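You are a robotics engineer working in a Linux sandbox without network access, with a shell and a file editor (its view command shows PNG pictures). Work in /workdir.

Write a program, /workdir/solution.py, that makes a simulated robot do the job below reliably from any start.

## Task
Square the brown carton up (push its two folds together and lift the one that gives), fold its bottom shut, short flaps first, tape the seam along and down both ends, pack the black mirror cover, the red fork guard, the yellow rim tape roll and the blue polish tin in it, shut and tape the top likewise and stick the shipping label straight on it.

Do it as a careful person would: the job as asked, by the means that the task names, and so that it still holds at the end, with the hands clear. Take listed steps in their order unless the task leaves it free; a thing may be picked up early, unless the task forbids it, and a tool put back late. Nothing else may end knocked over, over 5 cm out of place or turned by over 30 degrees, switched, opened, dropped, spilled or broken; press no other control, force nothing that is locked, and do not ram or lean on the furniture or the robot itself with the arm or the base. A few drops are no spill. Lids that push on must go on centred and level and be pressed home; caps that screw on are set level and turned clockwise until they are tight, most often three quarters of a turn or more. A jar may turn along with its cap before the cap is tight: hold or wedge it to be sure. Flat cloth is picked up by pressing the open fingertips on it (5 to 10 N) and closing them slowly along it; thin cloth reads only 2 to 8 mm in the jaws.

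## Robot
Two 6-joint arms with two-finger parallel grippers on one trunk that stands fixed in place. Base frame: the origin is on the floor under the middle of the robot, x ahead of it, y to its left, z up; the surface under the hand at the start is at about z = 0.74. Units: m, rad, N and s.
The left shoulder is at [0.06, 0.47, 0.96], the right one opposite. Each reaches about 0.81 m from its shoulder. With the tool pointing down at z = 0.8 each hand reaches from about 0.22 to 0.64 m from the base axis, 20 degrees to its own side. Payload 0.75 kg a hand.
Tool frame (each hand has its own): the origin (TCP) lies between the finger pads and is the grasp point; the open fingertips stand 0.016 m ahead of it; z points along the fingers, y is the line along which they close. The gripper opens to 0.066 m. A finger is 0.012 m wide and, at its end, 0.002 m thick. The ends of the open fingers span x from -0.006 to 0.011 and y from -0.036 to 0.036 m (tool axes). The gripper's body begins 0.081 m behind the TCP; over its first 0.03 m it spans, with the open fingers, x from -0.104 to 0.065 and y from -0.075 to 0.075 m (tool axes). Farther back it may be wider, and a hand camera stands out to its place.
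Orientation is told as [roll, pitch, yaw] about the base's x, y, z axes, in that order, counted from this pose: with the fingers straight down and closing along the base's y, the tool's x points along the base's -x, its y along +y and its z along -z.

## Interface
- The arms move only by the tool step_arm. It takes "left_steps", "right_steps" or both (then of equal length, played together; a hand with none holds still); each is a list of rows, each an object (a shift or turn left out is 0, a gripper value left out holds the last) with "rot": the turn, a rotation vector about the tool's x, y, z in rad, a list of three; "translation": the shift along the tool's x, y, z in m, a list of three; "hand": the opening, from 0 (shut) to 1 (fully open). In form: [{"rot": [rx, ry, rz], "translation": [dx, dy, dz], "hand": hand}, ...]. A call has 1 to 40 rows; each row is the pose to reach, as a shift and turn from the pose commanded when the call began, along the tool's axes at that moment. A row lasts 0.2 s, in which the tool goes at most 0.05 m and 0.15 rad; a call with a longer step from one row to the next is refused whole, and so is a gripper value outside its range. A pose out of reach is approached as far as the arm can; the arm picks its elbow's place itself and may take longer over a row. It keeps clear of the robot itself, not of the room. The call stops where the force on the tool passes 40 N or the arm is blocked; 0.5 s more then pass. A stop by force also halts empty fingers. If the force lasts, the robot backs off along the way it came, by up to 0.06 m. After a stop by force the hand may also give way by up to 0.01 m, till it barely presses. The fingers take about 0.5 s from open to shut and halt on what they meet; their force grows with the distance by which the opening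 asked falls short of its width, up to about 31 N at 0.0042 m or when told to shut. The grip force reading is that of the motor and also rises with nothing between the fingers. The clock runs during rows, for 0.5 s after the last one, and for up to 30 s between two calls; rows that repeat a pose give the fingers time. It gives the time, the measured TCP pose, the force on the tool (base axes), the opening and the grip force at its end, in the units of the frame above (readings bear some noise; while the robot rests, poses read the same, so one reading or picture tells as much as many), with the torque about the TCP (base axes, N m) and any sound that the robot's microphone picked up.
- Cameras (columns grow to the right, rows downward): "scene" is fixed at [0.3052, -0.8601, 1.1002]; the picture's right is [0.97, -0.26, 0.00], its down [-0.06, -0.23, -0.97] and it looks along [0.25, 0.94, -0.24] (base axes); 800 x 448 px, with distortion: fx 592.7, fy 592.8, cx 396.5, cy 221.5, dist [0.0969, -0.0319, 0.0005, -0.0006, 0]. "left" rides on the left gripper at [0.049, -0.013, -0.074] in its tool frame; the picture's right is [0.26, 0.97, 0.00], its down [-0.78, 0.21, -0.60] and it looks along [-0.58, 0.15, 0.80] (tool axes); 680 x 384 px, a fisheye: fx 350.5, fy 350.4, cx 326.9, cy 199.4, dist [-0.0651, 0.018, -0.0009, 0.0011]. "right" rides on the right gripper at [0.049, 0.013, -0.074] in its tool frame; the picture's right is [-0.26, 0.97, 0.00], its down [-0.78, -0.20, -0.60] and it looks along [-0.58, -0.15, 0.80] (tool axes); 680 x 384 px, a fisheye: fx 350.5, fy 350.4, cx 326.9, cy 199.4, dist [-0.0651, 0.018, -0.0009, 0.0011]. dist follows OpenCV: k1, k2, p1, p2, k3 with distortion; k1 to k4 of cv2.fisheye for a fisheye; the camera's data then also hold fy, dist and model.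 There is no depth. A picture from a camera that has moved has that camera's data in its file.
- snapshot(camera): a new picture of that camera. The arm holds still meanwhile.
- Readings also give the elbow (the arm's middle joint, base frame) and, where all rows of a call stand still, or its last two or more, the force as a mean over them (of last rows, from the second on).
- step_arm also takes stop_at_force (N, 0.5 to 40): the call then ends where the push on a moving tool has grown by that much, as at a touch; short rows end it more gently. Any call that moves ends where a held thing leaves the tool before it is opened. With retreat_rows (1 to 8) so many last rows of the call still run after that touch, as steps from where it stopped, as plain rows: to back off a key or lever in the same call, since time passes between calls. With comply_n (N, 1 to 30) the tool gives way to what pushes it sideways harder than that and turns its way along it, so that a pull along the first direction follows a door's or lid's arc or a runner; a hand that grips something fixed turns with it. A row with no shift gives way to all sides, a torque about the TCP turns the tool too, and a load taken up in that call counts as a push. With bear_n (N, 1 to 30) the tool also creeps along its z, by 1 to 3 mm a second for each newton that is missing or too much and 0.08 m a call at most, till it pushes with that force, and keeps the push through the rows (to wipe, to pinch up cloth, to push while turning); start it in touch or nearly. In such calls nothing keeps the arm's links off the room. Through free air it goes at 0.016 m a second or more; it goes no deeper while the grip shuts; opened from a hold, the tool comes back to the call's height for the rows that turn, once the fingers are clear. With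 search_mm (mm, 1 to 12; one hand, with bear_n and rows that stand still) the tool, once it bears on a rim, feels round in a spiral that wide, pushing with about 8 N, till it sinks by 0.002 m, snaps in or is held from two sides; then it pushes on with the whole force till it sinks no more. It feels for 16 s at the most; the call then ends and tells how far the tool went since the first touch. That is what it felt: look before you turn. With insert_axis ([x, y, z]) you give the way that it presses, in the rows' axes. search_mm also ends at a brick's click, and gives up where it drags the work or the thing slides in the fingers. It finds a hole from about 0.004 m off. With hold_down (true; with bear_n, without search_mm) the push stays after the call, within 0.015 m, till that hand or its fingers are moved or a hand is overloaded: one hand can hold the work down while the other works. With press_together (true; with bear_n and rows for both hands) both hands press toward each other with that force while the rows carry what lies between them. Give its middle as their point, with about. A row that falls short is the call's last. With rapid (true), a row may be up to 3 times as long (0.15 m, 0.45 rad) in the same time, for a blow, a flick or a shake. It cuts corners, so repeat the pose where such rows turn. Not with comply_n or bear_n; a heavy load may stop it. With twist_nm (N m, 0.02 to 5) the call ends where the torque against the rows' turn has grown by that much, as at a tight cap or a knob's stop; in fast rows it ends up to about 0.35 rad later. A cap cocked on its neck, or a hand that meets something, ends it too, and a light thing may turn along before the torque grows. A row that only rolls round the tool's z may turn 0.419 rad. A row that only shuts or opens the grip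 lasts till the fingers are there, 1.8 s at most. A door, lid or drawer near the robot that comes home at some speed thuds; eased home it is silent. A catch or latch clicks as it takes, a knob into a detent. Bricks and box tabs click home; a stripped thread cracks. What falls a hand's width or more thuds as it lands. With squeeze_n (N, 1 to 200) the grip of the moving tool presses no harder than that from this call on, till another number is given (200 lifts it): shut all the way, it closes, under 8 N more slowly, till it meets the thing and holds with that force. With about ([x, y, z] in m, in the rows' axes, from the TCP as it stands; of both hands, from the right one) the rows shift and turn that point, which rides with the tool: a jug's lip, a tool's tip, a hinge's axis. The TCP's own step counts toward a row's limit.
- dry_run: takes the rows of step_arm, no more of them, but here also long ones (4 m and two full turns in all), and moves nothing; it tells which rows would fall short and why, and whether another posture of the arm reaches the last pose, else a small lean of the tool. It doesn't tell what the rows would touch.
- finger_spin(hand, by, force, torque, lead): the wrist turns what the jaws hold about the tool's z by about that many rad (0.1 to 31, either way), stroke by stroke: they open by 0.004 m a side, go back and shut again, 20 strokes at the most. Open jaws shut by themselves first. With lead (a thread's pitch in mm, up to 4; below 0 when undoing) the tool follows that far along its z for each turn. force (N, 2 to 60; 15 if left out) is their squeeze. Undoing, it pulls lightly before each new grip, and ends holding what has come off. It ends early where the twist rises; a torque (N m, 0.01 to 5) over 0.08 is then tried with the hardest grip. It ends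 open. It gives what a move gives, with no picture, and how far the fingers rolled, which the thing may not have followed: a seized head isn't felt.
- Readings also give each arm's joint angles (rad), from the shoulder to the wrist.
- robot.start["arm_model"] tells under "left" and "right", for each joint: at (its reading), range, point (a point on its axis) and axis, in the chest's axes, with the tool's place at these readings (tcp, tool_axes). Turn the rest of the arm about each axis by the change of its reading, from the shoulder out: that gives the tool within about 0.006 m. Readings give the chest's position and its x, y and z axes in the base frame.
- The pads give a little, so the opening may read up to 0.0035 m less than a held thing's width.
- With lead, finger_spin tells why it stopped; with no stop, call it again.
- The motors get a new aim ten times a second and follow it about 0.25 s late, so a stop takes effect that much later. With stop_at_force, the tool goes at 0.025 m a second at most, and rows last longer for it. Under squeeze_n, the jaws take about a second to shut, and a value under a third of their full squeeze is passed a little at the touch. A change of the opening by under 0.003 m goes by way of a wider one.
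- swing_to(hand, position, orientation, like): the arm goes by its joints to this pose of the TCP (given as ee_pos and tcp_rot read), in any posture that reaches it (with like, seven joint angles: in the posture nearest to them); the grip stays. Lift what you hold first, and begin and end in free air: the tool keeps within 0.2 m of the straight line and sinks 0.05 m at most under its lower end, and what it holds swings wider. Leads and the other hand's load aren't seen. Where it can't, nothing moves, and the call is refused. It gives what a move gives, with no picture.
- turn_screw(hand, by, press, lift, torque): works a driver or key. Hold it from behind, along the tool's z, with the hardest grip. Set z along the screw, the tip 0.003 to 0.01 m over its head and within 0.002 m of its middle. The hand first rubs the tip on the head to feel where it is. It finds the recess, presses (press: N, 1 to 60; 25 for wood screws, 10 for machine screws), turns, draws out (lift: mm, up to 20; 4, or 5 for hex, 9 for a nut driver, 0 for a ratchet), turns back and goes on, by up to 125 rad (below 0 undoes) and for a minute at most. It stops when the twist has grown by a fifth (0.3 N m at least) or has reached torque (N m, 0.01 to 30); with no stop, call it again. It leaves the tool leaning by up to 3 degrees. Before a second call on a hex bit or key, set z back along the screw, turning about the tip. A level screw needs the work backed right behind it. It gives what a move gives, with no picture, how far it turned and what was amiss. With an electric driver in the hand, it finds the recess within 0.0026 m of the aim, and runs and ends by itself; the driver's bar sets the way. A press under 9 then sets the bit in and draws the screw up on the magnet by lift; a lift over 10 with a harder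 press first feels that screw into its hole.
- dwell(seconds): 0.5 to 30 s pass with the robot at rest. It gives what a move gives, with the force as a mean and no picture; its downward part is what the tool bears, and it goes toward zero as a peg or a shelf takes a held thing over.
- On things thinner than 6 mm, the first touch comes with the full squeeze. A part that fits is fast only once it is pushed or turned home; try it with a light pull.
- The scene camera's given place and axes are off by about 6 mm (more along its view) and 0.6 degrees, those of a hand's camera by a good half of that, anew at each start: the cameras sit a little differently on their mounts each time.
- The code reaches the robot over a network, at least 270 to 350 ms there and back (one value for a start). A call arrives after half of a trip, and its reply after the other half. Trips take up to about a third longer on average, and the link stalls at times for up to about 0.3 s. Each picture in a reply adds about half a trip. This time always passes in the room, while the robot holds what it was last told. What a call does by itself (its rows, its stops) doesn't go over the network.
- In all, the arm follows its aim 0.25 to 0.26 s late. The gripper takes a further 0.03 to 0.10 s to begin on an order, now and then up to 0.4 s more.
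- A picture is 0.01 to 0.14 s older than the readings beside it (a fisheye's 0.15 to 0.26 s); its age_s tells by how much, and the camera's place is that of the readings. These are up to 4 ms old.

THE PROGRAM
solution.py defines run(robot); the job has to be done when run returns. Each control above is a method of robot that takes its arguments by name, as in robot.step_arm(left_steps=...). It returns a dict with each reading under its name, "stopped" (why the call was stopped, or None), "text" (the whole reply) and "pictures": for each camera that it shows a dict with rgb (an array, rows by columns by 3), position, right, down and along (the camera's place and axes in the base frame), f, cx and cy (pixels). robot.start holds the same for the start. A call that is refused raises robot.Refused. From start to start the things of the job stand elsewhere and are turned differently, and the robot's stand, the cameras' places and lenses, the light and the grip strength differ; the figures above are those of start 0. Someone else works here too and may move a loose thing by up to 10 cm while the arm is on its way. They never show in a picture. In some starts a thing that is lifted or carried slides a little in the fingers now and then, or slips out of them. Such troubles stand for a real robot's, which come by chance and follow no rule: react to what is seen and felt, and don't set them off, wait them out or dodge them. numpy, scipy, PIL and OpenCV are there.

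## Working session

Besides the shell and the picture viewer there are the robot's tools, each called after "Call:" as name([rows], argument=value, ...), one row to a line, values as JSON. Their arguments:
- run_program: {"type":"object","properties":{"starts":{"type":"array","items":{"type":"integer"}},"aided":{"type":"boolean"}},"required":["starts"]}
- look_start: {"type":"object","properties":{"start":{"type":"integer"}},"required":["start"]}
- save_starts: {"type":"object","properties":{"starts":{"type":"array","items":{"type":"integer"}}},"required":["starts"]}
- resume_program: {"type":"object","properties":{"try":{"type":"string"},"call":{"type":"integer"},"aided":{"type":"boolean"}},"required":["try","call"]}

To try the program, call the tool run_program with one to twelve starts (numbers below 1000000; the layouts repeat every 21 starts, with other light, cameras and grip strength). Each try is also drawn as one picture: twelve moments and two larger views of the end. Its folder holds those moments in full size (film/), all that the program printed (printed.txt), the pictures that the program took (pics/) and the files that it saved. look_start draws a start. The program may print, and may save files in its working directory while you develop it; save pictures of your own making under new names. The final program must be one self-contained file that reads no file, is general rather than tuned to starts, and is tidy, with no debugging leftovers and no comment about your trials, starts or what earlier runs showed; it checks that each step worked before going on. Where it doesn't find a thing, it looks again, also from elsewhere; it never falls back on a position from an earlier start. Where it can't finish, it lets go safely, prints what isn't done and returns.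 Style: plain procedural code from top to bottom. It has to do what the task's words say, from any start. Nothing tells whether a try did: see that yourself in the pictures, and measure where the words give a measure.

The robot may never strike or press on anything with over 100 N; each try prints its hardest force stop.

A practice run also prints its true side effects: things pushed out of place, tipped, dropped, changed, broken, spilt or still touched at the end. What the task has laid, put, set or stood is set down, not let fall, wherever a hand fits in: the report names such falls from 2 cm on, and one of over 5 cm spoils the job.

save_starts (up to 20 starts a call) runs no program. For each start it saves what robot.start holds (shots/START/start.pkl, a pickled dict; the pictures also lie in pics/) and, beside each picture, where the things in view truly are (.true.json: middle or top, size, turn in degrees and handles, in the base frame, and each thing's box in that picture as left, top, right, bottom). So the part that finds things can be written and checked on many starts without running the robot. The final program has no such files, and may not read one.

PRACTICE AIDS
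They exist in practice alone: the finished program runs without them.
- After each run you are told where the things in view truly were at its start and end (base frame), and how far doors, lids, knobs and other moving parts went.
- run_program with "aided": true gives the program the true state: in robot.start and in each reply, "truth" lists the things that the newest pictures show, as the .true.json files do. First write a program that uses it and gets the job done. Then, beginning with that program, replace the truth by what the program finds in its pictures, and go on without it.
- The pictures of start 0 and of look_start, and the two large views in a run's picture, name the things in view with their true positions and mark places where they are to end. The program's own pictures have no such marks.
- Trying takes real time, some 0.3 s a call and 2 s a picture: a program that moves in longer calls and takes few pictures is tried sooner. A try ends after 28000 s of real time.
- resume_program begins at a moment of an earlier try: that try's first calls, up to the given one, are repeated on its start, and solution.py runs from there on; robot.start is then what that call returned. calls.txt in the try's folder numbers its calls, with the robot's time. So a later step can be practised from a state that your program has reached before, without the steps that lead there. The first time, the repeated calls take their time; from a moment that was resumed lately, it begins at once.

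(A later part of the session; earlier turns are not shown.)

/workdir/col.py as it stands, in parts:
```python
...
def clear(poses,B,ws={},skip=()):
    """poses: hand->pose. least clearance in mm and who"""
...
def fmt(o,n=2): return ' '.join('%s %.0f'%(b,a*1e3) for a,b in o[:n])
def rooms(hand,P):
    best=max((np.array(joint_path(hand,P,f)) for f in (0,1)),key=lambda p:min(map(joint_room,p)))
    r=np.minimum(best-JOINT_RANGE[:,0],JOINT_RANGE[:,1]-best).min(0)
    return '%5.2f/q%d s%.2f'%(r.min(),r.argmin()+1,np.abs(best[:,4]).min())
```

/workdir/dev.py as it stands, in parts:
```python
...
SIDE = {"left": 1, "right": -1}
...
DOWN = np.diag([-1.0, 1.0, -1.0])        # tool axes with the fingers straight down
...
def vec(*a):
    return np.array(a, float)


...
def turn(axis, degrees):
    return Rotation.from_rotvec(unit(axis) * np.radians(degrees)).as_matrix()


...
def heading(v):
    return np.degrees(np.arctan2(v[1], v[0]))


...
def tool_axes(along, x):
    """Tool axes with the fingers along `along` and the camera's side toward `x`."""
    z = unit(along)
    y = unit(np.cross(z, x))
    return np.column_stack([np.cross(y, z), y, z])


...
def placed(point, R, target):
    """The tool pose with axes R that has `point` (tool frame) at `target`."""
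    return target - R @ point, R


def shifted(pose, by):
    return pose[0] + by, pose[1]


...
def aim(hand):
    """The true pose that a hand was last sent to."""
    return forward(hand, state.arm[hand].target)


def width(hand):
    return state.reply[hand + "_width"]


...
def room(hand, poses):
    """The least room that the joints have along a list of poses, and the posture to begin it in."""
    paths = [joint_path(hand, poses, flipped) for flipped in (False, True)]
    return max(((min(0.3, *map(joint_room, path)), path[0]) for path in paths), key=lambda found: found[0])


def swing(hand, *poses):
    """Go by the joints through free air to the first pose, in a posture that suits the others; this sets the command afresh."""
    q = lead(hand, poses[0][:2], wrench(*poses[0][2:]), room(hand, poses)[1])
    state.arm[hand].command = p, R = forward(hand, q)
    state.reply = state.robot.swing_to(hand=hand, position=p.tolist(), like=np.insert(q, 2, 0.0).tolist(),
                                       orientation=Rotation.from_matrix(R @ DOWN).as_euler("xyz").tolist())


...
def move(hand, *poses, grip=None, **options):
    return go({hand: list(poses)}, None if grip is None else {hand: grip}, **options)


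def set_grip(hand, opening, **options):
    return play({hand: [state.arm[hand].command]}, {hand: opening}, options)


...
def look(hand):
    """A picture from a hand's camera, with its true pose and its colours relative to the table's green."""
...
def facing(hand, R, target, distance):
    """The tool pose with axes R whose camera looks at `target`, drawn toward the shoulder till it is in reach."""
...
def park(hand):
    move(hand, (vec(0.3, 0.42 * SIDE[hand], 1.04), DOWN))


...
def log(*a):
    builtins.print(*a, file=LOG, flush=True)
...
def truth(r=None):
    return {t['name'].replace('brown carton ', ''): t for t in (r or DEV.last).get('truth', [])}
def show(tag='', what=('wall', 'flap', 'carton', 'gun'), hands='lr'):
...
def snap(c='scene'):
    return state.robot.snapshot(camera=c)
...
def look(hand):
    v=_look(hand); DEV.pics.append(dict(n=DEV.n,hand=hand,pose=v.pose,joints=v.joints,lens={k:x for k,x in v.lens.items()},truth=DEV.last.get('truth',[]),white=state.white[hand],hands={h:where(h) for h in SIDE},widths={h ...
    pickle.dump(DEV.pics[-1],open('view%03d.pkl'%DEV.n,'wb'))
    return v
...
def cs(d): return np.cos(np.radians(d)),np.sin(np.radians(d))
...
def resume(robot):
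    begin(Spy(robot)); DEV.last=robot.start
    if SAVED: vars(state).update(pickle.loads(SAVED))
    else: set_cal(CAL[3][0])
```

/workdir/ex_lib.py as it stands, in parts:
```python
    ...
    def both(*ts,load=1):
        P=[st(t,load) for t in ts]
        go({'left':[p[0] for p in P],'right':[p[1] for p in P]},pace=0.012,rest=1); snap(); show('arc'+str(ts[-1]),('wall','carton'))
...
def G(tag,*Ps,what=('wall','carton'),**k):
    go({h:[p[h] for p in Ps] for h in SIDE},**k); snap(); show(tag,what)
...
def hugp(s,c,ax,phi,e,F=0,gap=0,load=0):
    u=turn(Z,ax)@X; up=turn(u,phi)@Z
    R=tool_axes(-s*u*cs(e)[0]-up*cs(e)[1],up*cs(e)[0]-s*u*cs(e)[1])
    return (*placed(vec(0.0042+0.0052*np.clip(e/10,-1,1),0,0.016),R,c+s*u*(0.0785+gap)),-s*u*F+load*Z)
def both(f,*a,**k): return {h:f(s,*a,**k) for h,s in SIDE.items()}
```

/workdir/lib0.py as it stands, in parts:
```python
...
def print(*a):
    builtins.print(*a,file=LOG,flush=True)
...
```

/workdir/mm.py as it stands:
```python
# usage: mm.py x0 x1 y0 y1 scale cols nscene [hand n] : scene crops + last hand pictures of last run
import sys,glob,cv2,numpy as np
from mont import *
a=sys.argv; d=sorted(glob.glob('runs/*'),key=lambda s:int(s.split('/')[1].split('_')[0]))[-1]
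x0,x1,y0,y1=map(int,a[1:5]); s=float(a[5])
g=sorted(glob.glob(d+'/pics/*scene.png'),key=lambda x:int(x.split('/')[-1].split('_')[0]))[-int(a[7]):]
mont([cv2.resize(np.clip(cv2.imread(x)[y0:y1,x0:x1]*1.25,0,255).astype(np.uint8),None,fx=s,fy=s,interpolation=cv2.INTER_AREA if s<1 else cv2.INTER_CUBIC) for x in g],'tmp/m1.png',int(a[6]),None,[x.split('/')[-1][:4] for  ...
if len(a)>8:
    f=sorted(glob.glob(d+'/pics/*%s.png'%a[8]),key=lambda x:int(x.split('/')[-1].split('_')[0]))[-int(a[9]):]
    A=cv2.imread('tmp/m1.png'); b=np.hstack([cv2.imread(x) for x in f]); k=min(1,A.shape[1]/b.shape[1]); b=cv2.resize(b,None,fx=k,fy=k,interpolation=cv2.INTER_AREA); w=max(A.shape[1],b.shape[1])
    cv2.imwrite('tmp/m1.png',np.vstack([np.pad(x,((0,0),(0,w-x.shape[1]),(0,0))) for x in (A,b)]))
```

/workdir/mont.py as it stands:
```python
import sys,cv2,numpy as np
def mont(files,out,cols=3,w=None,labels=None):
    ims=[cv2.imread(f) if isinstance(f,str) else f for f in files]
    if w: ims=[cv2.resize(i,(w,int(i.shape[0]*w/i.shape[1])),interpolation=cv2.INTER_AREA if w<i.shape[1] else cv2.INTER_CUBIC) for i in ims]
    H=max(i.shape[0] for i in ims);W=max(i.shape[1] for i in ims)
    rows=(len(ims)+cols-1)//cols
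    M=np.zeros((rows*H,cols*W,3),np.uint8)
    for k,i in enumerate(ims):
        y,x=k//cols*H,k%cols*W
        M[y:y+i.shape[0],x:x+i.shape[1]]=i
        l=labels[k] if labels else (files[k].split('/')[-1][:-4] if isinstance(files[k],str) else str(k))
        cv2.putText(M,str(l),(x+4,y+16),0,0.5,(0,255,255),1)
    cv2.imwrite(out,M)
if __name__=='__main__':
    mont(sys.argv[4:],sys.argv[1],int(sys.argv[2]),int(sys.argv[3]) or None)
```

View /workdir/tmp/m1.png

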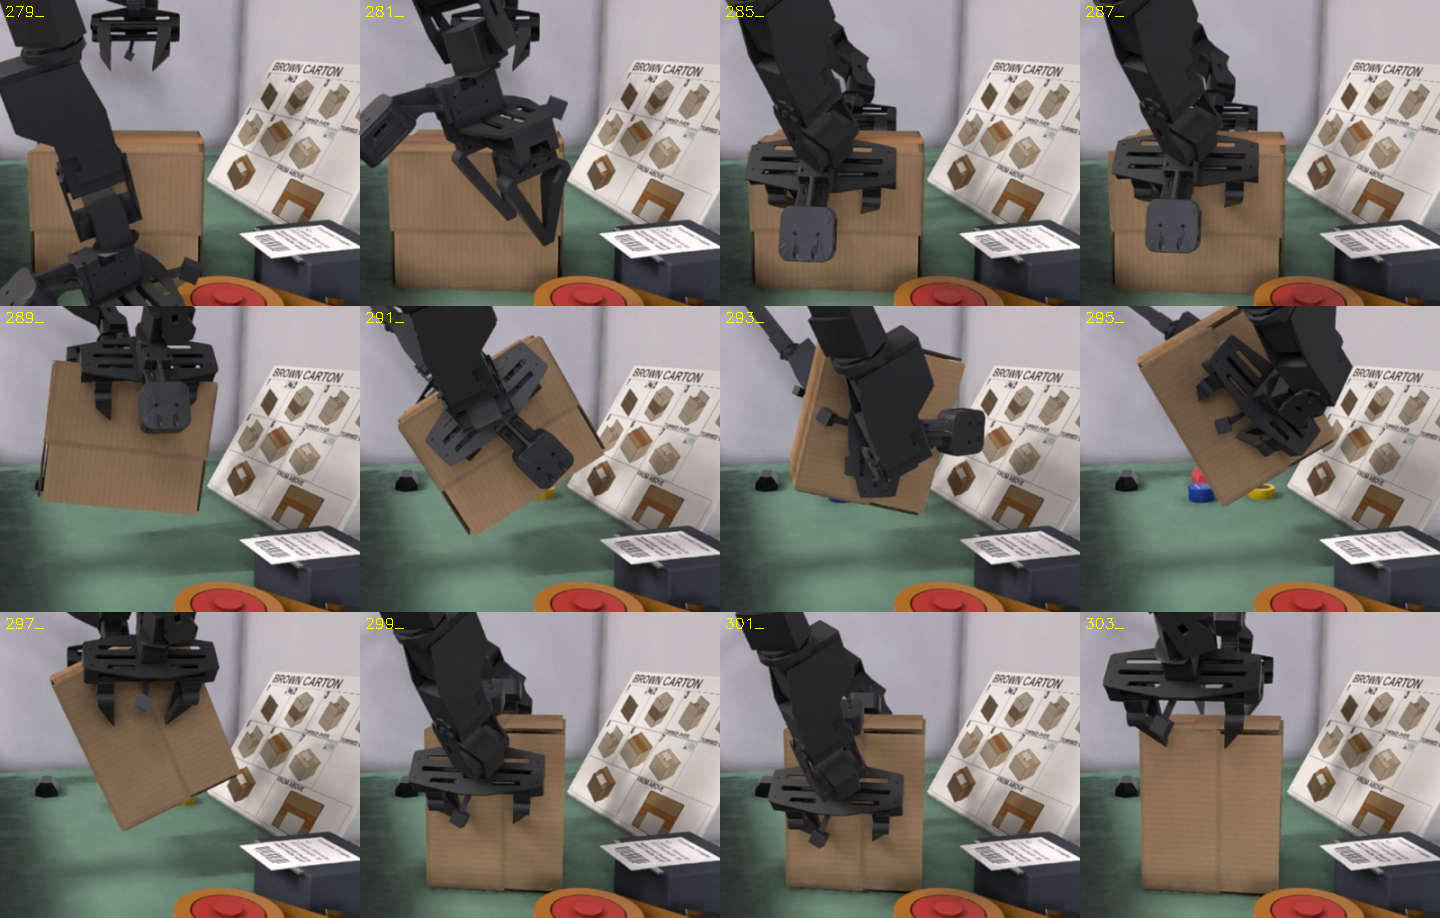

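```bash
cd /workdir; cp exp.py exp_put.py; cat > exp.py <<'E'
def run(robot):
    resume(robot)
    c=vec(0.357,-0.034,0.866)
    M=vec(0.375,0.0,0.94); c1=vec(0.38,-0.012,0.7945); k=0.012
    def H(c,ax,phi,e,F=0,gap=0,load=0): return {'left':hugp(1,c,ax,phi,e,F,gap,load),'right':hugp(-1,c,ax,0,40,F,gap,load)}
    P=[H(c+0.08*Z,70,0,40,gap=0.07),H(c-k*Z,70,0,40,gap=0.02),H(c-k*Z,70,0,40,6),H(M,70,0,40,6,load=0.4)]
    P+=[H(M,70,-p,40-p*0.4,6,load=0.4) for p in range(15,181,15)]+[H(c1+(0.02+k)*Z,70,-180,-32,6,load=0.4),H(c1+k*Z,70,-180,-32,6)]
    for h in SIDE: swing(h,*[p[h] for p in P])
    W=('carton',)
    G('near',P[1],what=W,grip={'left':1,'right':0}); G('hug',P[2],what=W,pace=0.008); G('lift',P[3],what=W,pace=0.015)
    G('45',*P[4:7],what=W); G('90',*P[7:10],what=W); G('135',*P[10:13],what=W); G('180',*P[13:16],what=W)
    G('low',P[16],what=W,pace=0.015); G('down',P[17],what=W,pace=0.008,rest=1)
    G('free',H(c1+k*Z,70,-180,-32,gap=0.02),H(c1+0.15*Z,70,-180,-32,gap=0.06),what=('carton','flap','wall'),pace=0.015)
E
./mk 040 241; cat > t14.py <<'E'
from col import *
exec(open('ex_lib.py').read())
c=vec(0.357,-0.034,0.866);M=vec(0.375,0.0,0.94); c1=vec(0.38,-0.012,0.7945); k=0.012
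def H(c,ax,phi,e,F=0,gap=0,load=0): return {'left':hugp(1,c,ax,phi,e,F,gap,load),'right':hugp(-1,c,ax,0,40,F,gap,load)}
for sg in (1,-1):
  for ax in (62,70,80):
    P=[H(c+0.08*Z,ax,0,40,gap=0.07),H(c-k*Z,ax,0,40,gap=0.02),H(c-k*Z,ax,0,40,6),H(M,ax,0,40,6,load=0.4)]
    P+=[H(M,ax,sg*p,40-p*0.4,6,load=0.4) for p in range(15,181,15)]+[H(c1+(0.02+k)*Z,ax,sg*180,-32,6,load=0.4),H(c1+k*Z,ax,sg*180,-32,6)]
    print(sg,ax,[rooms(h,[p[h] for p in P]) for h in SIDE], fmt(clear({h:P[-1][h][:2] for h in SIDE},{},{'left':0.033})))
E
python3 t14.py
```

```text
1 62 [' 0.04/q5 s1.15', ' 0.26/q4 s0.15'] r.bracket/table 43 r.rail/stand 52
1 70 [' 0.18/q5 s0.99', ' 0.62/q3 s0.33'] r.bracket/table 43 l.cam/table 54
1 80 [' 0.33/q5 s0.81', ' 0.69/q2 s0.53'] r.bracket/table 43 l.cam/table 54
-1 62 [' 0.30/q2 s1.15', ' 0.26/q4 s0.15'] r.bracket/table 43 r.rail/stand 52
-1 70 [' 0.39/q2 s0.99', ' 0.62/q3 s0.33'] r.bracket/table 43 l.cam/table 54
-1 80 [' 0.49/q2 s0.81', ' 0.69/q2 s0.53'] r.bracket/table 43 l.cam/table 54
```

Call:
resume_program(try="040_start3", call=241, aided=true)

```text
start 3: the program ran to its end; ended at 494 s after 22 calls; force stops 0; side effects: none; picture: runs/041_start3/film.png
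truly, at the start (base frame, m): brown carton middle [0.38, 0.145, 0.742], turned -90.0 degrees; black mirror cover middle [0.309, 0.455, 0.755], turned -99.0 degrees; brown carton inside top [0.335, 0.145, 0.818], turned -90.0 degrees; red fork guard middle [0.476, 0.427, 0.753], turned 81.0 degrees; yellow rim tape roll middle [0.571, 0.298, 0.75], turned 113.0 degrees; blue polish tin middle [0.444, 0.308, 0.754], turned 96.0 degrees; shipping label middle [0.535, -0.185, 0.815], turned -90.0 degrees; brown carton back bottom flap middle [0.291, -0.005, 0.751], turned to 0.0 degrees (shut 90.0, open 0.0); brown carton right bottom flap middle [0.295, -0.035, 0.744], turned to -0.0 degrees (shut 90.0, open 0.0); brown carton back wall middle [0.38, -0.005, 0.751], turned to 178.0 degrees (shut 90.0, open 0.0); brown carton right wall middle [0.38, -0.035, 0.744], turned to 2.0 degrees (shut 90.0, open 0.0); brown carton front bottom flap middle [0.291, 0.145, 0.742], turned to 0.0 degrees (shut 90.0, open 0.0); brown carton left bottom flap middle [0.295, 0.175, 0.748], turned to 0.0 degrees (shut 90.0, open 0.0); brown carton back top flap middle [0.469, -0.005, 0.751], turned to 0.0 degrees (shut 90.0, open 0.0); brown carton right top flap middle [0.465, -0.035, 0.744], turned to -0.0 degrees (shut 90.0, open 0.0); brown carton left wall middle [0.38, 0.175, 0.748], turned to 2.0 degrees (shut 90.0, open 0.0)
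truly, at the end (base frame, m): brown carton middle [0.4, 0.055, 0.792], turned -21.0 degrees; black mirror cover middle [0.309, 0.455, 0.755], turned -99.0 degrees; red fork guard middle [0.476, 0.427, 0.753], turned 81.0 degrees; shipping label middle [0.535, -0.185, 0.815], turned -90.0 degrees; brown carton front top flap middle [0.4, 0.054, 0.881], turned to 1.4 degrees (shut 90.0, open 0.0); brown carton back top flap middle [0.348, -0.091, 0.882], turned to -1.4 degrees (shut 90.0, open 0.0); brown carton back wall middle [0.348, -0.09, 0.793], turned to 91.1 degrees (shut 90.0, open 0.0); brown carton right top flap middle [0.474, -0.055, 0.878], turned to 0.0 degrees (shut 90.0, open 0.0); brown carton left top flap middle [0.274, 0.02, 0.878], turned to 0.0 degrees (shut 90.0, open 0.0); red tape gun middle [0.368, -0.277, 0.769], turned 8.0 degrees; brown carton front bottom flap middle [0.386, 0.019, 0.742], turned to 90.2 degrees (shut 90.0, open 0.0); brown carton back bottom flap middle [0.362, -0.054, 0.742], turned to 89.9 degrees (shut 90.0, open 0.0); brown carton right wall middle [0.474, -0.056, 0.793], turned to 88.9 degrees (shut 90.0, open 0.0); brown carton left wall middle [0.274, 0.02, 0.793], turned to 88.9 degrees (shut 90.0, open 0.0); label feeder middle [0.561, -0.185, 0.777], turned -90.0 degrees; carton leaflet middle [0.744, 0.13, 0.873], turned -90.0 degrees
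truly, parts that move: brown carton back bottom flap turns from 90 (shut) to 0 (open) degrees: 0 at the start, 0 to 90 on the way, 89.9 at the end; brown carton right bottom flap turns from 90 (shut) to 0 (open) degrees: -0 at the start, -0 to -0 on the way, -0 at the end; brown carton back wall turns from 90 (shut) to 0 (open) degrees: 178 at the start, 91.1 to 178 on the way, 91.1 at the end; brown carton right wall turns from 90 (shut) to 0 (open) degrees: 2 at the start, 2 to 88.9 on the way, 88.9 at the end; brown carton front bottom flap turns from 90 (shut) to 0 (open) degrees: 0 at the start, 0 to 90.3 on the way, 90.2 at the end; brown carton left bottom flap turns from 90 (shut) to 0 (open) degrees: 0 at the start, 0 to 90 on the way, 90 at the end; brown carton back top flap turns from 90 (shut) to 0 (open) degrees: 0 at the start, -1.5 to 0 on the way, -1.4 at the end; brown carton right top flap turns from 90 (shut) to 0 (open) degrees: -0 at the start, -0 to -0 on the way, 0 at the end
```

```bash
cd /workdir; cut -c1-170 runs/041_start3/log.txt; python3 mm.py 250 650 60 400 0.8 5 10
```

```text
#245 near L e[-2 -1 -1] F[-3  2  2] w66 R e[1 0 1] F[-2 -3  2] w0 | carton [0.385, 0.04, 0.866] y160 t90
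#247 hug L e[-2 -1  1] F[-3 14  5] w66 R e[1 1 4] F[ -8 -14   6] w0 | carton [0.384, 0.032, 0.866] y159 t90
#249 lift L e[-2 -2 -5] F[ 2  6 -3] w66 R e[ 1 -2 -1] F[-3 -7 -4] w0 | carton [0.402, 0.064, 0.946] y159 t89
#251 45 L e[-2 -1 -2] F[2 7 1] w66 R e[-1  1  0] F[-2 -7 -3] w0 | carton [0.393, 0.069, 0.95] y159 t91
#253 90 L e[-1  0 -2] F[-2  8  0] w66 R e[0 1 2] F[-2 -7 -2] w0 | carton [0.384, 0.072, 0.943] y15 t90
#255 135 L e[ 0  1 -5] F[ 3  6 -3] w66 R e[0 2 3] F[-2 -6 -3] w0 | carton [0.38, 0.072, 0.924] y-21 t85
#257 180 L e[ 2  1 -4] F[ 9  3 -2] w66 R e[-1  3  4] F[-2 -6 -2] w0 | carton [0.395, 0.067, 0.914] y-20 t82
#259 low L e[2 1 0] F[-1 10  1] w66 R e[-2  3  2] F[-3 -5  2] w0 | carton [0.4, 0.056, 0.805] y-20 t84, leaflet [0.744, 0.13, 0.873] y-90 t0
#261 down L e[ 4 -1  6] F[-1 10  6] w66 R e[0 1 0] F[-4 -8  3] w0 | carton [0.402, 0.055, 0.792] y-20 t88, leaflet [0.744, 0.13, 0.873] y-90 t0
#263 free L e[ 0 -1 -5] F[-1 -1 -3] w66 R e[0 1 0] F[-1  0 -4] w0 | BBF 89, BTF -1, BW 91, carton [0.4, 0.055, 0.792] y-21 t90, leaflet [0.744, 0.13, 0.873] y-90 t0, FBF 
```

View /workdir/tmp/m1.png

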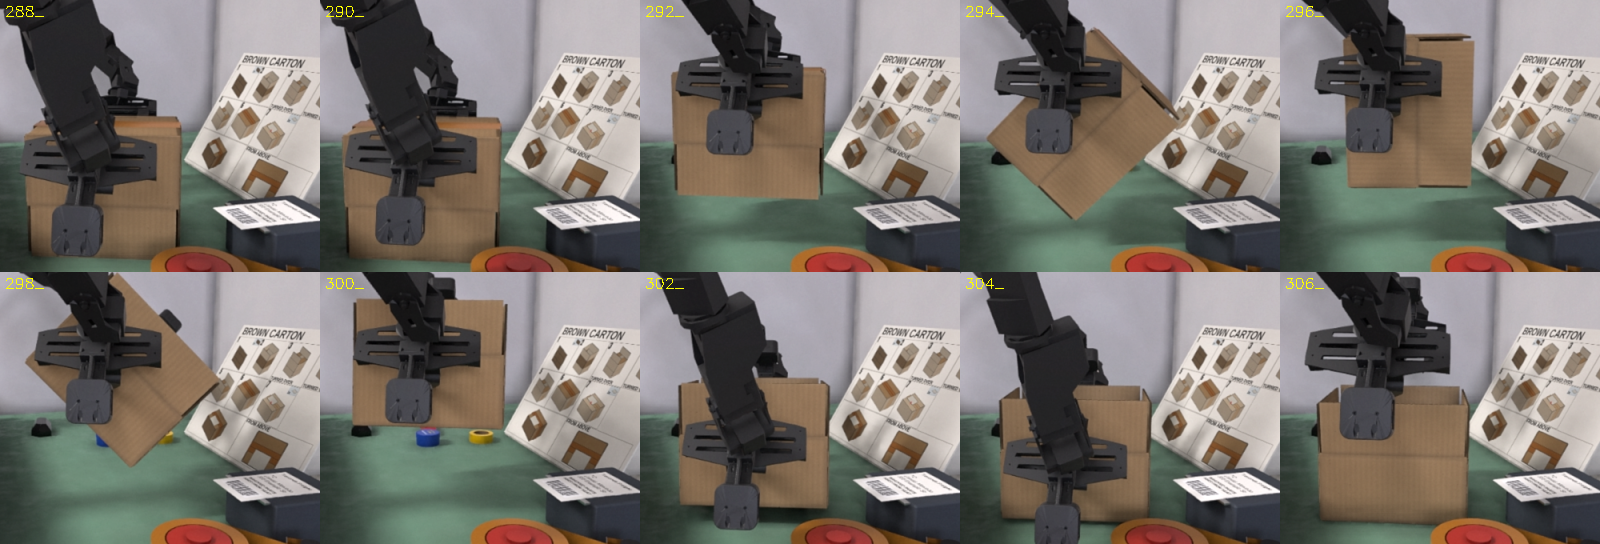

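```bash
cd /workdir; cp exp.py exp_flip.py; cat >> ex_lib.py <<'E'
def splay_pose(s,c,n,beta,r,el,F=0,hinge=0.8455):
    out=s*n; f=out*cs(beta)[1]+Z*cs(beta)[0]; m=out*cs(beta)[0]-Z*cs(beta)[1]
    R=tool_axes(-out*cs(el)[0]-Z*cs(el)[1],-out)
    return (*placed(vec(-0.001,0,0.016),R,vec(c[0],c[1],hinge)+out*0.075+r*f),m*F)
def upbox():
    T=truth(); t=T['brown carton']; d=turn(Z,t['yaw'])@X; d=d*np.sign(-d[0]); n=np.cross(d,Z); c=np.array(t['centre'])
    return c-0.0768*n,d,n
E
cat > exp.py <<'E'
def run(robot):
    resume(robot)
    c,d,n=upbox(); log(c,heading(d))
    def S(*a,**k): return both(splay_pose,c,n,*a,**k)
    def up(P,h): return {k:shifted(v,h*Z) for k,v in P.items()}
    P=[up(S(-8,0.06,70),0.07),S(-8,0.06,70),S(5,0.058,72,1),S(20,0.055,75,2),S(35,0.053,75,3),S(50,0.05,75,3),S(65,0.05,75,3),S(78,0.05,75,3)]
    for h in SIDE: move(h,shifted(aim(h),0.06*Z),grip=0)
    for h in SIDE: swing(h,*[p[h] for p in P])
    W=('carton','top flap')
    G('in',P[1],what=W,pace=0.015)
    G('35',*P[2:5],what=W,pace=0.012); G('78',*P[5:],what=W,pace=0.012,rest=10)
    G('free',S(55,0.055,75),S(35,0.06,75),S(25,0.07,75),up(S(25,0.07,75),0.06),what=W,pace=0.015)
    park('right')
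    for p in ((0.33,0.42,0.95),(0.45,0.33,0.95)):
        move('left',(vec(*p),turn(Y,25)@DOWN),grip=1,rest=1); look('left')
    log(truth())
E
./mk 041 263
```

```text
(no output)
```

Call:
resume_program(try="041_start3", call=263, aided=true)

```text
start 3: the program ran to its end; ended at 526 s after 17 calls; force stops 0; side effects: none; picture: runs/042_start3/film.png
truly, at the start (base frame, m): brown carton middle [0.38, 0.145, 0.742], turned -90.0 degrees; black mirror cover middle [0.309, 0.455, 0.755], turned -99.0 degrees; brown carton inside top [0.335, 0.145, 0.818], turned -90.0 degrees; red fork guard middle [0.476, 0.427, 0.753], turned 81.0 degrees; yellow rim tape roll middle [0.571, 0.298, 0.75], turned 113.0 degrees; blue polish tin middle [0.444, 0.308, 0.754], turned 96.0 degrees; shipping label middle [0.535, -0.185, 0.815], turned -90.0 degrees; brown carton back bottom flap middle [0.291, -0.005, 0.751], turned to 0.0 degrees (shut 90.0, open 0.0); brown carton right bottom flap middle [0.295, -0.035, 0.744], turned to -0.0 degrees (shut 90.0, open 0.0); brown carton back wall middle [0.38, -0.005, 0.751], turned to 178.0 degrees (shut 90.0, open 0.0); brown carton right wall middle [0.38, -0.035, 0.744], turned to 2.0 degrees (shut 90.0, open 0.0); brown carton front bottom flap middle [0.291, 0.145, 0.742], turned to 0.0 degrees (shut 90.0, open 0.0); brown carton left bottom flap middle [0.295, 0.175, 0.748], turned to 0.0 degrees (shut 90.0, open 0.0); brown carton back top flap middle [0.469, -0.005, 0.751], turned to 0.0 degrees (shut 90.0, open 0.0); brown carton right top flap middle [0.465, -0.035, 0.744], turned to -0.0 degrees (shut 90.0, open 0.0); brown carton left wall middle [0.38, 0.175, 0.748], turned to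 2.0 degrees (shut 90.0, open 0.0)
truly, at the end (base frame, m): brown carton middle [0.4, 0.057, 0.792], turned -21.0 degrees; black mirror cover middle [0.309, 0.455, 0.755], turned -99.0 degrees; red fork guard middle [0.476, 0.427, 0.753], turned 81.0 degrees; yellow rim tape roll middle [0.571, 0.298, 0.75], turned 113.0 degrees; blue polish tin middle [0.444, 0.308, 0.754], turned 96.0 degrees; shipping label middle [0.535, -0.185, 0.815], turned -90.0 degrees; brown carton front top flap middle [0.408, 0.077, 0.875], turned to -33.2 degrees (shut 90.0, open 0.0); red tape gun middle [0.368, -0.277, 0.769], turned 8.0 degrees; red tail lamp middle [0.391, -0.604, 0.76], turned -90.0 degrees; red tail lens middle [0.233, -0.615, 0.752], turned -90.0 degrees; brown carton left top flap middle [0.274, 0.022, 0.877], turned to 0.0 degrees (shut 90.0, open 0.0); brown carton back top flap middle [0.34, -0.112, 0.871], turned to -42.5 degrees (shut 90.0, open 0.0); red lamp lead middle [0.325, -0.658, 0.761]; carton leaflet middle [0.744, 0.13, 0.873], turned -90.0 degrees; brown carton front bottom flap middle [0.387, 0.021, 0.742], turned to 90.2 degrees (shut 90.0, open 0.0); brown carton left wall middle [0.274, 0.022, 0.792], turned to 88.9 degrees (shut 90.0, open 0.0)
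truly, parts that move: brown carton back bottom flap turns from 90 (shut) to 0 (open) degrees: 0 at the start, 0 to 90 on the way, 90 at the end; brown carton right bottom flap turns from 90 (shut) to 0 (open) degrees: -0 at the start, -0 to 90 on the way, 89.9 at the end; brown carton back wall turns from 90 (shut) to 0 (open) degrees: 178 at the start, 91.1 to 178 on the way, 91.1 at the end; brown carton right wall turns from 90 (shut) to 0 (open) degrees: 2 at the start, 2 to 88.9 on the way, 88.9 at the end; brown carton front bottom flap turns from 90 (shut) to 0 (open) degrees: 0 at the start, 0 to 90.3 on the way, 90.2 at the end; brown carton left bottom flap turns from 90 (shut) to 0 (open) degrees: 0 at the start, 0 to 90 on the way, 89.9 at the end; brown carton back top flap turns from 90 (shut) to 0 (open) degrees: 0 at the start, -78.5 to 0 on the way, -42.5 at the end; brown carton right top flap turns from 90 (shut) to 0 (open) degrees: -0 at the start, -0 to -0 on the way, 0 at the end
```

```bash
cd /workdir; cut -c1-220 runs/042_start3/log.txt | head -8; python3 mm.py 250 650 60 400 0.85 4 4 left 2; python3 - <<'E'
import pickle,glob
f=sorted(glob.glob('/workdir/runs/042_start3/view*.pkl'))[-1]
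for t in pickle.load(open(f,'rb'))['truth']:
    if 'carton' not in t['name']: print(t)
E
```

```text
[ 0.372 -0.017  0.792] 159.0
#269 in L e[ 0 -2  2] F[ 0 -1  3] w0 R e[1 3 6] F[2 0 5] w0 | BTF 0, carton [0.4, 0.054, 0.793] y-21 t90, leaflet [0.744, 0.13, 0.873] y-90 t0, FTF 1, LTF 0, RTF 0
#271 35 L e[ 0 -1  6] F[ 2 -5  7] w0 R e[ 2  3 11] F[ 2  3 12] w0 | BTF -31, carton [0.4, 0.054, 0.792] y-21 t90, leaflet [0.744, 0.13, 0.873] y-90 t0, FTF -29, LTF 0, RTF 0
#273 78 L e[-10 -12   4] F[-2 -4  8] w0 R e[-1  1  0] F[1 2 5] w0 | BTF -78, carton [0.4, 0.054, 0.792] y-21 t90, leaflet [0.744, 0.13, 0.873] y-90 t0, FTF -63, LTF 0, RTF 0
#275 free L e[ 0  0 -6] F[ 0  0 -3] w0 R e[ 0  0 -2] F[ 1 -1 -3] w0 | BTF -42, carton [0.4, 0.057, 0.792] y-21 t90, leaflet [0.744, 0.13, 0.873] y-90 t0, FTF -33, LTF 0, RTF 0
{'brown carton': {'name': 'brown carton', 'centre': [0.4, 0.057, 0.792], 'size': [0.21, 0.101, 0.004], 'yaw': -21.0, 'tilt': 90, 'foot_top_z': [0.742, 0.843]}, 'black mirror cover': {'name': 'black mirror cover', 'centre
{'name': 'black mirror cover', 'centre': [0.309, 0.455, 0.755], 'size': [0.102, 0.049, 0.03], 'yaw': -99.0, 'tilt': 0, 'foot_top_z': [0.74, 0.77]}
{'name': 'red fork guard', 'centre': [0.476, 0.427, 0.753], 'size': [0.13, 0.042, 0.025], 'yaw': 81.0, 'tilt': 0, 'foot_top_z': [0.74, 0.765]}
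{'name': 'yellow rim tape roll', 'centre': [0.571, 0.298, 0.75], 'size': [0.056, 0.056, 0.02], 'yaw': 113.0, 'tilt': 0, 'foot_top_z': [0.74, 0.76]}
{'name': 'blue polish tin', 'centre': [0.444, 0.308, 0.754], 'size': [0.056, 0.056, 0.028], 'yaw': 96.0, 'tilt': 0, 'foot_top_z': [0.74, 0.768]}
{'name': 'shipping label', 'centre': [0.535, -0.185, 0.815], 'size': [0.076, 0.114, 0.0], 'yaw': -90.0, 'tilt': 0, 'foot_top_z': [0.814, 0.816]}
{'name': 'red tape gun', 'centre': [0.368, -0.277, 0.769], 'size': [0.307, 0.125, 0.058], 'yaw': 8.0, 'tilt': 0, 'foot_top_z': [0.74, 0.798], 'handles': [[0.278, -0.308, 0.769]]}
{'name': 'red tail lamp', 'centre': [0.391, -0.604, 0.76], 'size': [0.072, 0.038, 0.023], 'yaw': -90.0, 'tilt': 0, 'foot_top_z': [0.749, 0.772]}
{'name': 'red lamp lead', 'centre': [0.325, -0.658, 0.761], 'corners': [[0.308, -0.616, 0.76], [0.311, -0.7, 0.76], [0.377, -0.709, 0.771], [0.369, -0.604, 0.763]], 'top_z': 0.771}
```

View /workdir/tmp/m1.png

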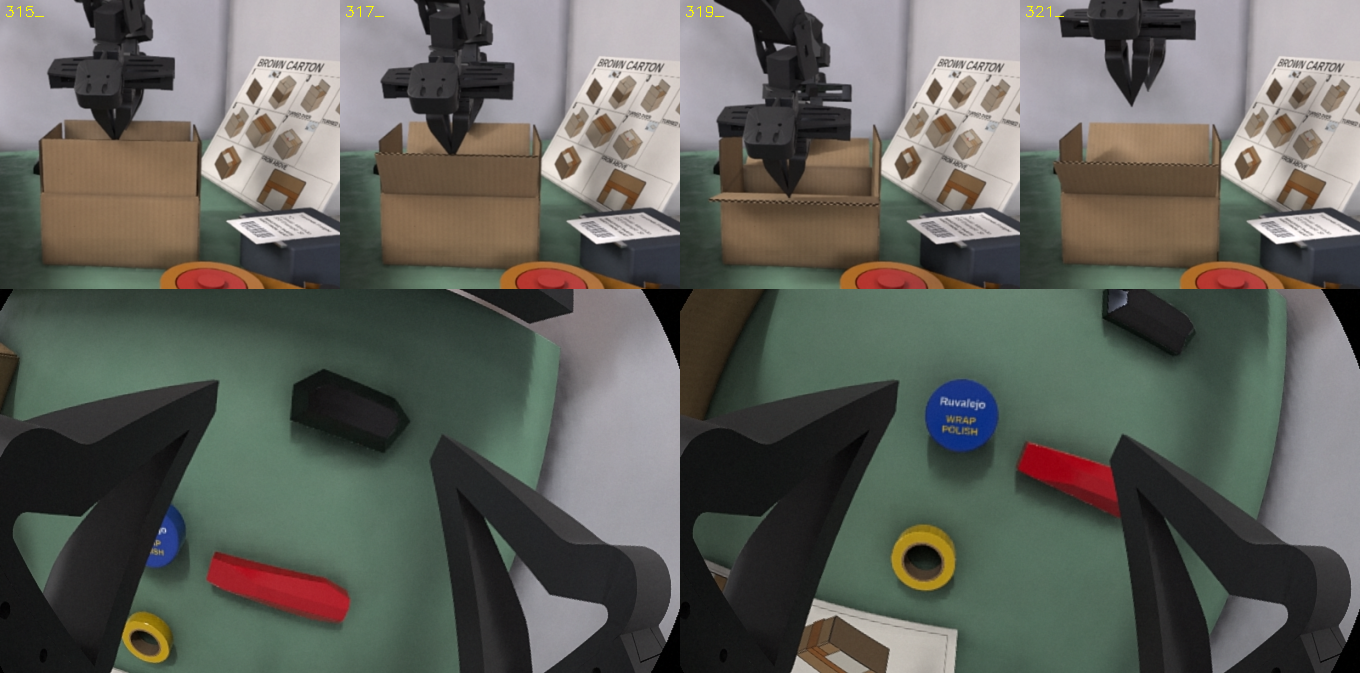

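```bash
cd /workdir; cp exp.py exp_splay.py; cat > exp.py <<'E'
def lean_axes(x,lean): return tool_axes(-x*cs(lean)[1]-Z*cs(lean)[0],x)
def run(robot):
    resume(robot)
    T=truth(); c=vec(0.3725,-0.015,0); d=turn(Z,159)@X; n=np.cross(d,Z)
    G={'cover':(vec(0.309,0.455,0),81),'guard':(vec(0.476,0.427,0),81),'roll':(vec(0.571,0.298,0),150),'tin':(vec(0.444,0.308,0),140)}
    for name,off,u,roll,z,wd in (('cover',0.012,0.042,12,0.781,0.049),('guard',0.024,-0.062,-25,0.785,0.042),('roll',0,-0.012,0,0.78,0.056),('tin',0,-0.012,0,0.793,0.056)):
        p,yaw=G[name]; x=turn(Z,yaw)@X; R=lean_axes(x,20); at=(p-x*off+0.762*Z,R)
        Rp=turn(n,-roll)@lean_axes(n,20); log(name,'body dir',-Rp[:,2]@d)
        if -Rp[:,2]@d*roll>0: Rp=turn(n,roll)@lean_axes(n,20)
        q=c+u*d-0.025*n+z*Z; q0=q-0.25*u*d
        P=[shifted(at,0.1*Z),at,shifted(at,0.21*Z),(vec(q0[0],q0[1],0.97),Rp),(q0+0.01*Z,Rp),(q,Rp)]
        log(room('left',P)[0])
        swing('left',*P); W=(name,)
        move('left',shifted(at,0.04*Z),grip=1); move('left',at,pace=0.01,rest=1); show('at',W,'l')
        set_grip('left',0,squeeze_n=15); look('left'); show('shut',W,'l')
        move('left',P[2]); look('left'); show('up',W,'l')
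        move('left',P[3]); snap(); show('over',W+('carton',),'l')
        move('left',P[4],P[5],pace=0.015,rest=1); snap(); look('left'); show('in',W+('carton',),'l')
        set_grip('left',min(1,(width('left')+0.012)/0.066),squeeze_n=200); look('left'); show('open',W,'l')
        move('left',(q0+0.02*Z,Rp),P[3],pace=0.02)
    move('left',facing('left',lean_axes(n,-25),c+0.76*Z,0.3),grip=1,rest=1); look('left'); show('end',('cover','guard','roll','tin','carton','top flap'),'l')
E
./mk 042 280; tail -3 runs/042_start3/calls.txt
```

```text
278 523.5 s snapshot
279 525.7 s step_arm
280 526.0 s snapshot
```

Call:
resume_program(try="042_start3", call=280, aided=true)

```text
start 3: the program ran to its end; ended at 633 s after 62 calls; force stops 2, the hardest at 46 N; side effects: carton left is still touched; carton right top is still touched; picture: runs/043_start3/film.png
truly, at the start (base frame, m): brown carton middle [0.38, 0.145, 0.742], turned -90.0 degrees; black mirror cover middle [0.309, 0.455, 0.755], turned -99.0 degrees; brown carton inside top [0.335, 0.145, 0.818], turned -90.0 degrees; red fork guard middle [0.476, 0.427, 0.753], turned 81.0 degrees; yellow rim tape roll middle [0.571, 0.298, 0.75], turned 113.0 degrees; blue polish tin middle [0.444, 0.308, 0.754], turned 96.0 degrees; shipping label middle [0.535, -0.185, 0.815], turned -90.0 degrees; brown carton back bottom flap middle [0.291, -0.005, 0.751], turned to 0.0 degrees (shut 90.0, open 0.0); brown carton right bottom flap middle [0.295, -0.035, 0.744], turned to -0.0 degrees (shut 90.0, open 0.0); brown carton back wall middle [0.38, -0.005, 0.751], turned to 178.0 degrees (shut 90.0, open 0.0); brown carton right wall middle [0.38, -0.035, 0.744], turned to 2.0 degrees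 (shut 90.0, open 0.0); brown carton front bottom flap middle [0.291, 0.145, 0.742], turned to 0.0 degrees (shut 90.0, open 0.0); brown carton left bottom flap middle [0.295, 0.175, 0.748], turned to 0.0 degrees (shut 90.0, open 0.0); brown carton back top flap middle [0.469, -0.005, 0.751], turned to 0.0 degrees (shut 90.0, open 0.0); brown carton right top flap middle [0.465, -0.035, 0.744], turned to -0.0 degrees (shut 90.0, open 0.0); brown carton left wall middle [0.38, 0.175, 0.748], turned to 2.0 degrees (shut 90.0, open 0.0)
truly, at the end (base frame, m): brown carton middle [0.278, 0.062, 0.824], turned 25.0 degrees; black mirror cover middle [0.244, -0.005, 0.772], turned -49.0 degrees; brown carton inside top [0.323, -0.001, 0.78], turned 25.0 degrees; red fork guard middle [0.31, -0.006, 0.784], turned 112.0 degrees; yellow rim tape roll middle [0.275, -0.074, 0.764], turned 77.0 degrees; blue polish tin middle [0.461, 0.346, 0.754], turned 103.0 degrees; shipping label middle [0.535, -0.185, 0.815], turned -90.0 degrees; brown carton right top flap middle [0.374, 0.019, 0.934], turned to 12.9 degrees (shut 90.0, open 0.0); brown carton front top flap middle [0.248, 0.064, 0.905], turned to -25.4 degrees (shut 90.0, open 0.0); brown carton right wall middle [0.404, 0.035, 0.856], turned to 88.8 degrees (shut 90.0, open 0.0); brown carton right bottom flap middle [0.384, 0.027, 0.8], turned to 89.7 degrees (shut 90.0, open 0.0); brown carton back top flap middle [0.334, -0.111, 0.896], turned to -41.2 degrees (shut 90.0, open 0.0); brown carton front bottom flap middle [0.308, 0.035, 0.775], turned to 90.0 degrees (shut 90.0, open 0.0); brown carton back wall middle [0.346, -0.076, 0.822], turned to 91.2 degrees (shut 90.0, open 0.0); brown carton back bottom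 flap middle [0.343, -0.034, 0.774], turned to 90.0 degrees (shut 90.0, open 0.0); brown carton left top flap middle [0.196, -0.062, 0.87], turned to -0.9 degrees (shut 90.0, open 0.0)
truly, parts that move: brown carton back bottom flap turns from 90 (shut) to 0 (open) degrees: 0 at the start, 0 to 90 on the way, 90 at the end; brown carton right bottom flap turns from 90 (shut) to 0 (open) degrees: -0 at the start, -0 to 89.9 on the way, 89.7 at the end; brown carton back wall turns from 90 (shut) to 0 (open) degrees: 178 at the start, 91.1 to 178 on the way, 91.2 at the end; brown carton right wall turns from 90 (shut) to 0 (open) degrees: 2 at the start, 2 to 88.9 on the way, 88.8 at the end; brown carton front bottom flap turns from 90 (shut) to 0 (open) degrees: 0 at the start, 0 to 90.2 on the way, 90 at the end; brown carton left bottom flap turns from 90 (shut) to 0 (open) degrees: 0 at the start, 0 to 89.9 on the way, 89.8 at the end; brown carton back top flap turns from 90 (shut) to 0 (open) degrees: 0 at the start, -78.5 to 0 on the way, -41.2 at the end; brown carton right top flap turns from 90 (shut) to 0 (open) degrees: -0 at the start, -9.3 to 12.9 on the way, 12.9 at the end
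```

```bash
cd /workdir; cut -c1-230 runs/043_start3/log.txt; python3 mm.py 220 620 20 380 0.85 4 8 left 0 2>/dev/null; python3 - <<'E'
import glob,cv2,numpy as np
from mont import *
d='runs/043_start3'
g=sorted(glob.glob(d+'/pics/*scene.png'))[-8:]
mont([cv2.resize(np.clip(cv2.imread(x)[20:380,220:620]*1.25,0,255).astype(np.uint8),None,fx=.85,fy=.85) for x in g],'tmp/m1.png',4,None,[x.split('/')[-1][:4] for x in g])
g=sorted(glob.glob(d+'/pics/*left.png'))[-17:-1]
mont([cv2.resize(cv2.imread(x),None,fx=.55,fy=.55,interpolation=cv2.INTER_AREA) for x in g],'tmp/m2.png',4,None,[x.split('/')[-1][:4] for x in g])
E
```

```text
cover body dir 0.19537308163656977
0.23274078670072396
#283 at L e[-3 -1 -2] F[ 1 -1  3] w66 | cover [0.309, 0.455, 0.755] y-99 t0
#285 shut L e[-3  0 -2] F[0 0 3] w48 | cover [0.309, 0.456, 0.755] y-99 t0
#287 up L e[-1  0 -1] F[ 0 -1 -3] w48 | cover [0.311, 0.456, 0.966] y-99 t1
#289 over L e[-2  0 -1] F[-5  7 -2] w48 | cover [0.335, -0.015, 0.965] y-111 t12, carton [0.4, 0.057, 0.792] y-21 t90
#292 in L e[-1  1 -4] F[ 5 -6 -1] w48 | cover [0.325, -0.01, 0.772] y-111 t12, carton [0.4, 0.057, 0.792] y-21 t90
#294 open L e[-1  1 -5] F[ 4 -7 -2] w60 | cover [0.324, -0.01, 0.762] y-110 t0
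guard body dir -0.3971312619671029
0.27862605449435385
#298 at L e[-2  0 -2] F[-1  0  2] w66 | guard [0.476, 0.427, 0.753] y81 t0
#300 shut L e[-2  0 -3] F[1 0 2] w30 | guard [0.476, 0.427, 0.753] y82 t0
#302 up L e[ 1  1 -4] F[ 0 -1 -3] w30 | guard [0.479, 0.428, 0.962] y82 t0
#304 over L e[-4  0  0] F[-4  7 -1] w30 | carton [0.405, 0.075, 0.792] y-15 t90, guard [0.414, -0.033, 0.965] y69 t25
#307 in L e[ 0 -1  2] F[-4  5  3] w30 | carton [0.408, 0.06, 0.792] y-18 t90, guard [0.433, -0.039, 0.777] y64 t28
#309 open L e[ 0 -1  2] F[-4  6  2] w42 | guard [0.438, -0.039, 0.76] y67 t0
roll body dir -1.656313544948405e-17
0.20449274532471173
#313 at L e[1 3 0] F[0 0 2] w66 | 
#315 shut L e[ 1  3 -1] F[-1  0  3] w54 | roll [0.57, 0.296, 0.75] y112 t0
#317 up L e[ 1  2 -6] F[ 1  0 -3] w54 | roll [0.569, 0.296, 0.955] y112 t1
#319 over L e[-2 -1  0] F[-6  8 -2] w54 | carton [0.416, 0.085, 0.792] y-5 t90, roll [0.368, -0.044, 0.959] y30 t0
#322 in L e[-2  0  1] F[-5  6  2] w54 | carton [0.408, 0.078, 0.792] y-2 t90, roll [0.371, -0.043, 0.769] y24 t22
#324 open L e[-1 -1  1] F[-6  8  2] w66 | roll [0.37, -0.047, 0.757] y23 t0
tin body dir -1.656313544948405e-17
0.22614013715696812
   !! #327 ['stopped in row 2 (left hand): the force on the tool passed its limit at 43 N (the readings are from after the stop); the commanded pose is now the measured one']
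   !! #328 ['stopped in row 6 (left hand): the force on the tool passed its limit at 46 N (the readings are from after the stop); the commanded pose is now the measured one']
#328 at L e[0 0 0] F[ 0 -1  3] w66 | 
#330 shut L e[-2 -1 -1] F[-1  0  1] w4 | tin [0.458, 0.336, 0.754] y105 t0
#332 up L e[0 0 2] F[ 1  2 -5] w4 | tin [0.461, 0.346, 0.754] y103 t0
#334 over L e[23 14 10] F[-1 10 -1] w4 | tin [0.461, 0.346, 0.754] y103 t0, carton [0.315, 0.045, 0.919] y-23 t101, leaflet [0.744, 0.13, 0.873] y-90 t0
#337 in L e[35  6 51] F[-3 17 29] w4 | carton [0.309, 0.016, 0.792] y-12 t90, leaflet [0.744, 0.13, 0.873] y-90 t0
   !! #338 ["left hand out of reach, approached as far as the arm can: row 1 (row 1: the arm can't take that pose from this posture; short by 0.0 m and 0.087 rad)"]
#339 open L e[0 0 0] F[-1  2  0] w17 | 
#342 end L e[-13  -2 -29] F[ 8 -3  3] w66 | BTF -41, cover [0.244, -0.005, 0.772] y-49 t18, tin [0.461, 0.346, 0.754] y103 t0, carton [0.278, 0.062, 0.824] y25 t91, FTF -25, LTF 0, guard [0.31, -0.006, 0.784] y112 t18, RTF 12, rol
```

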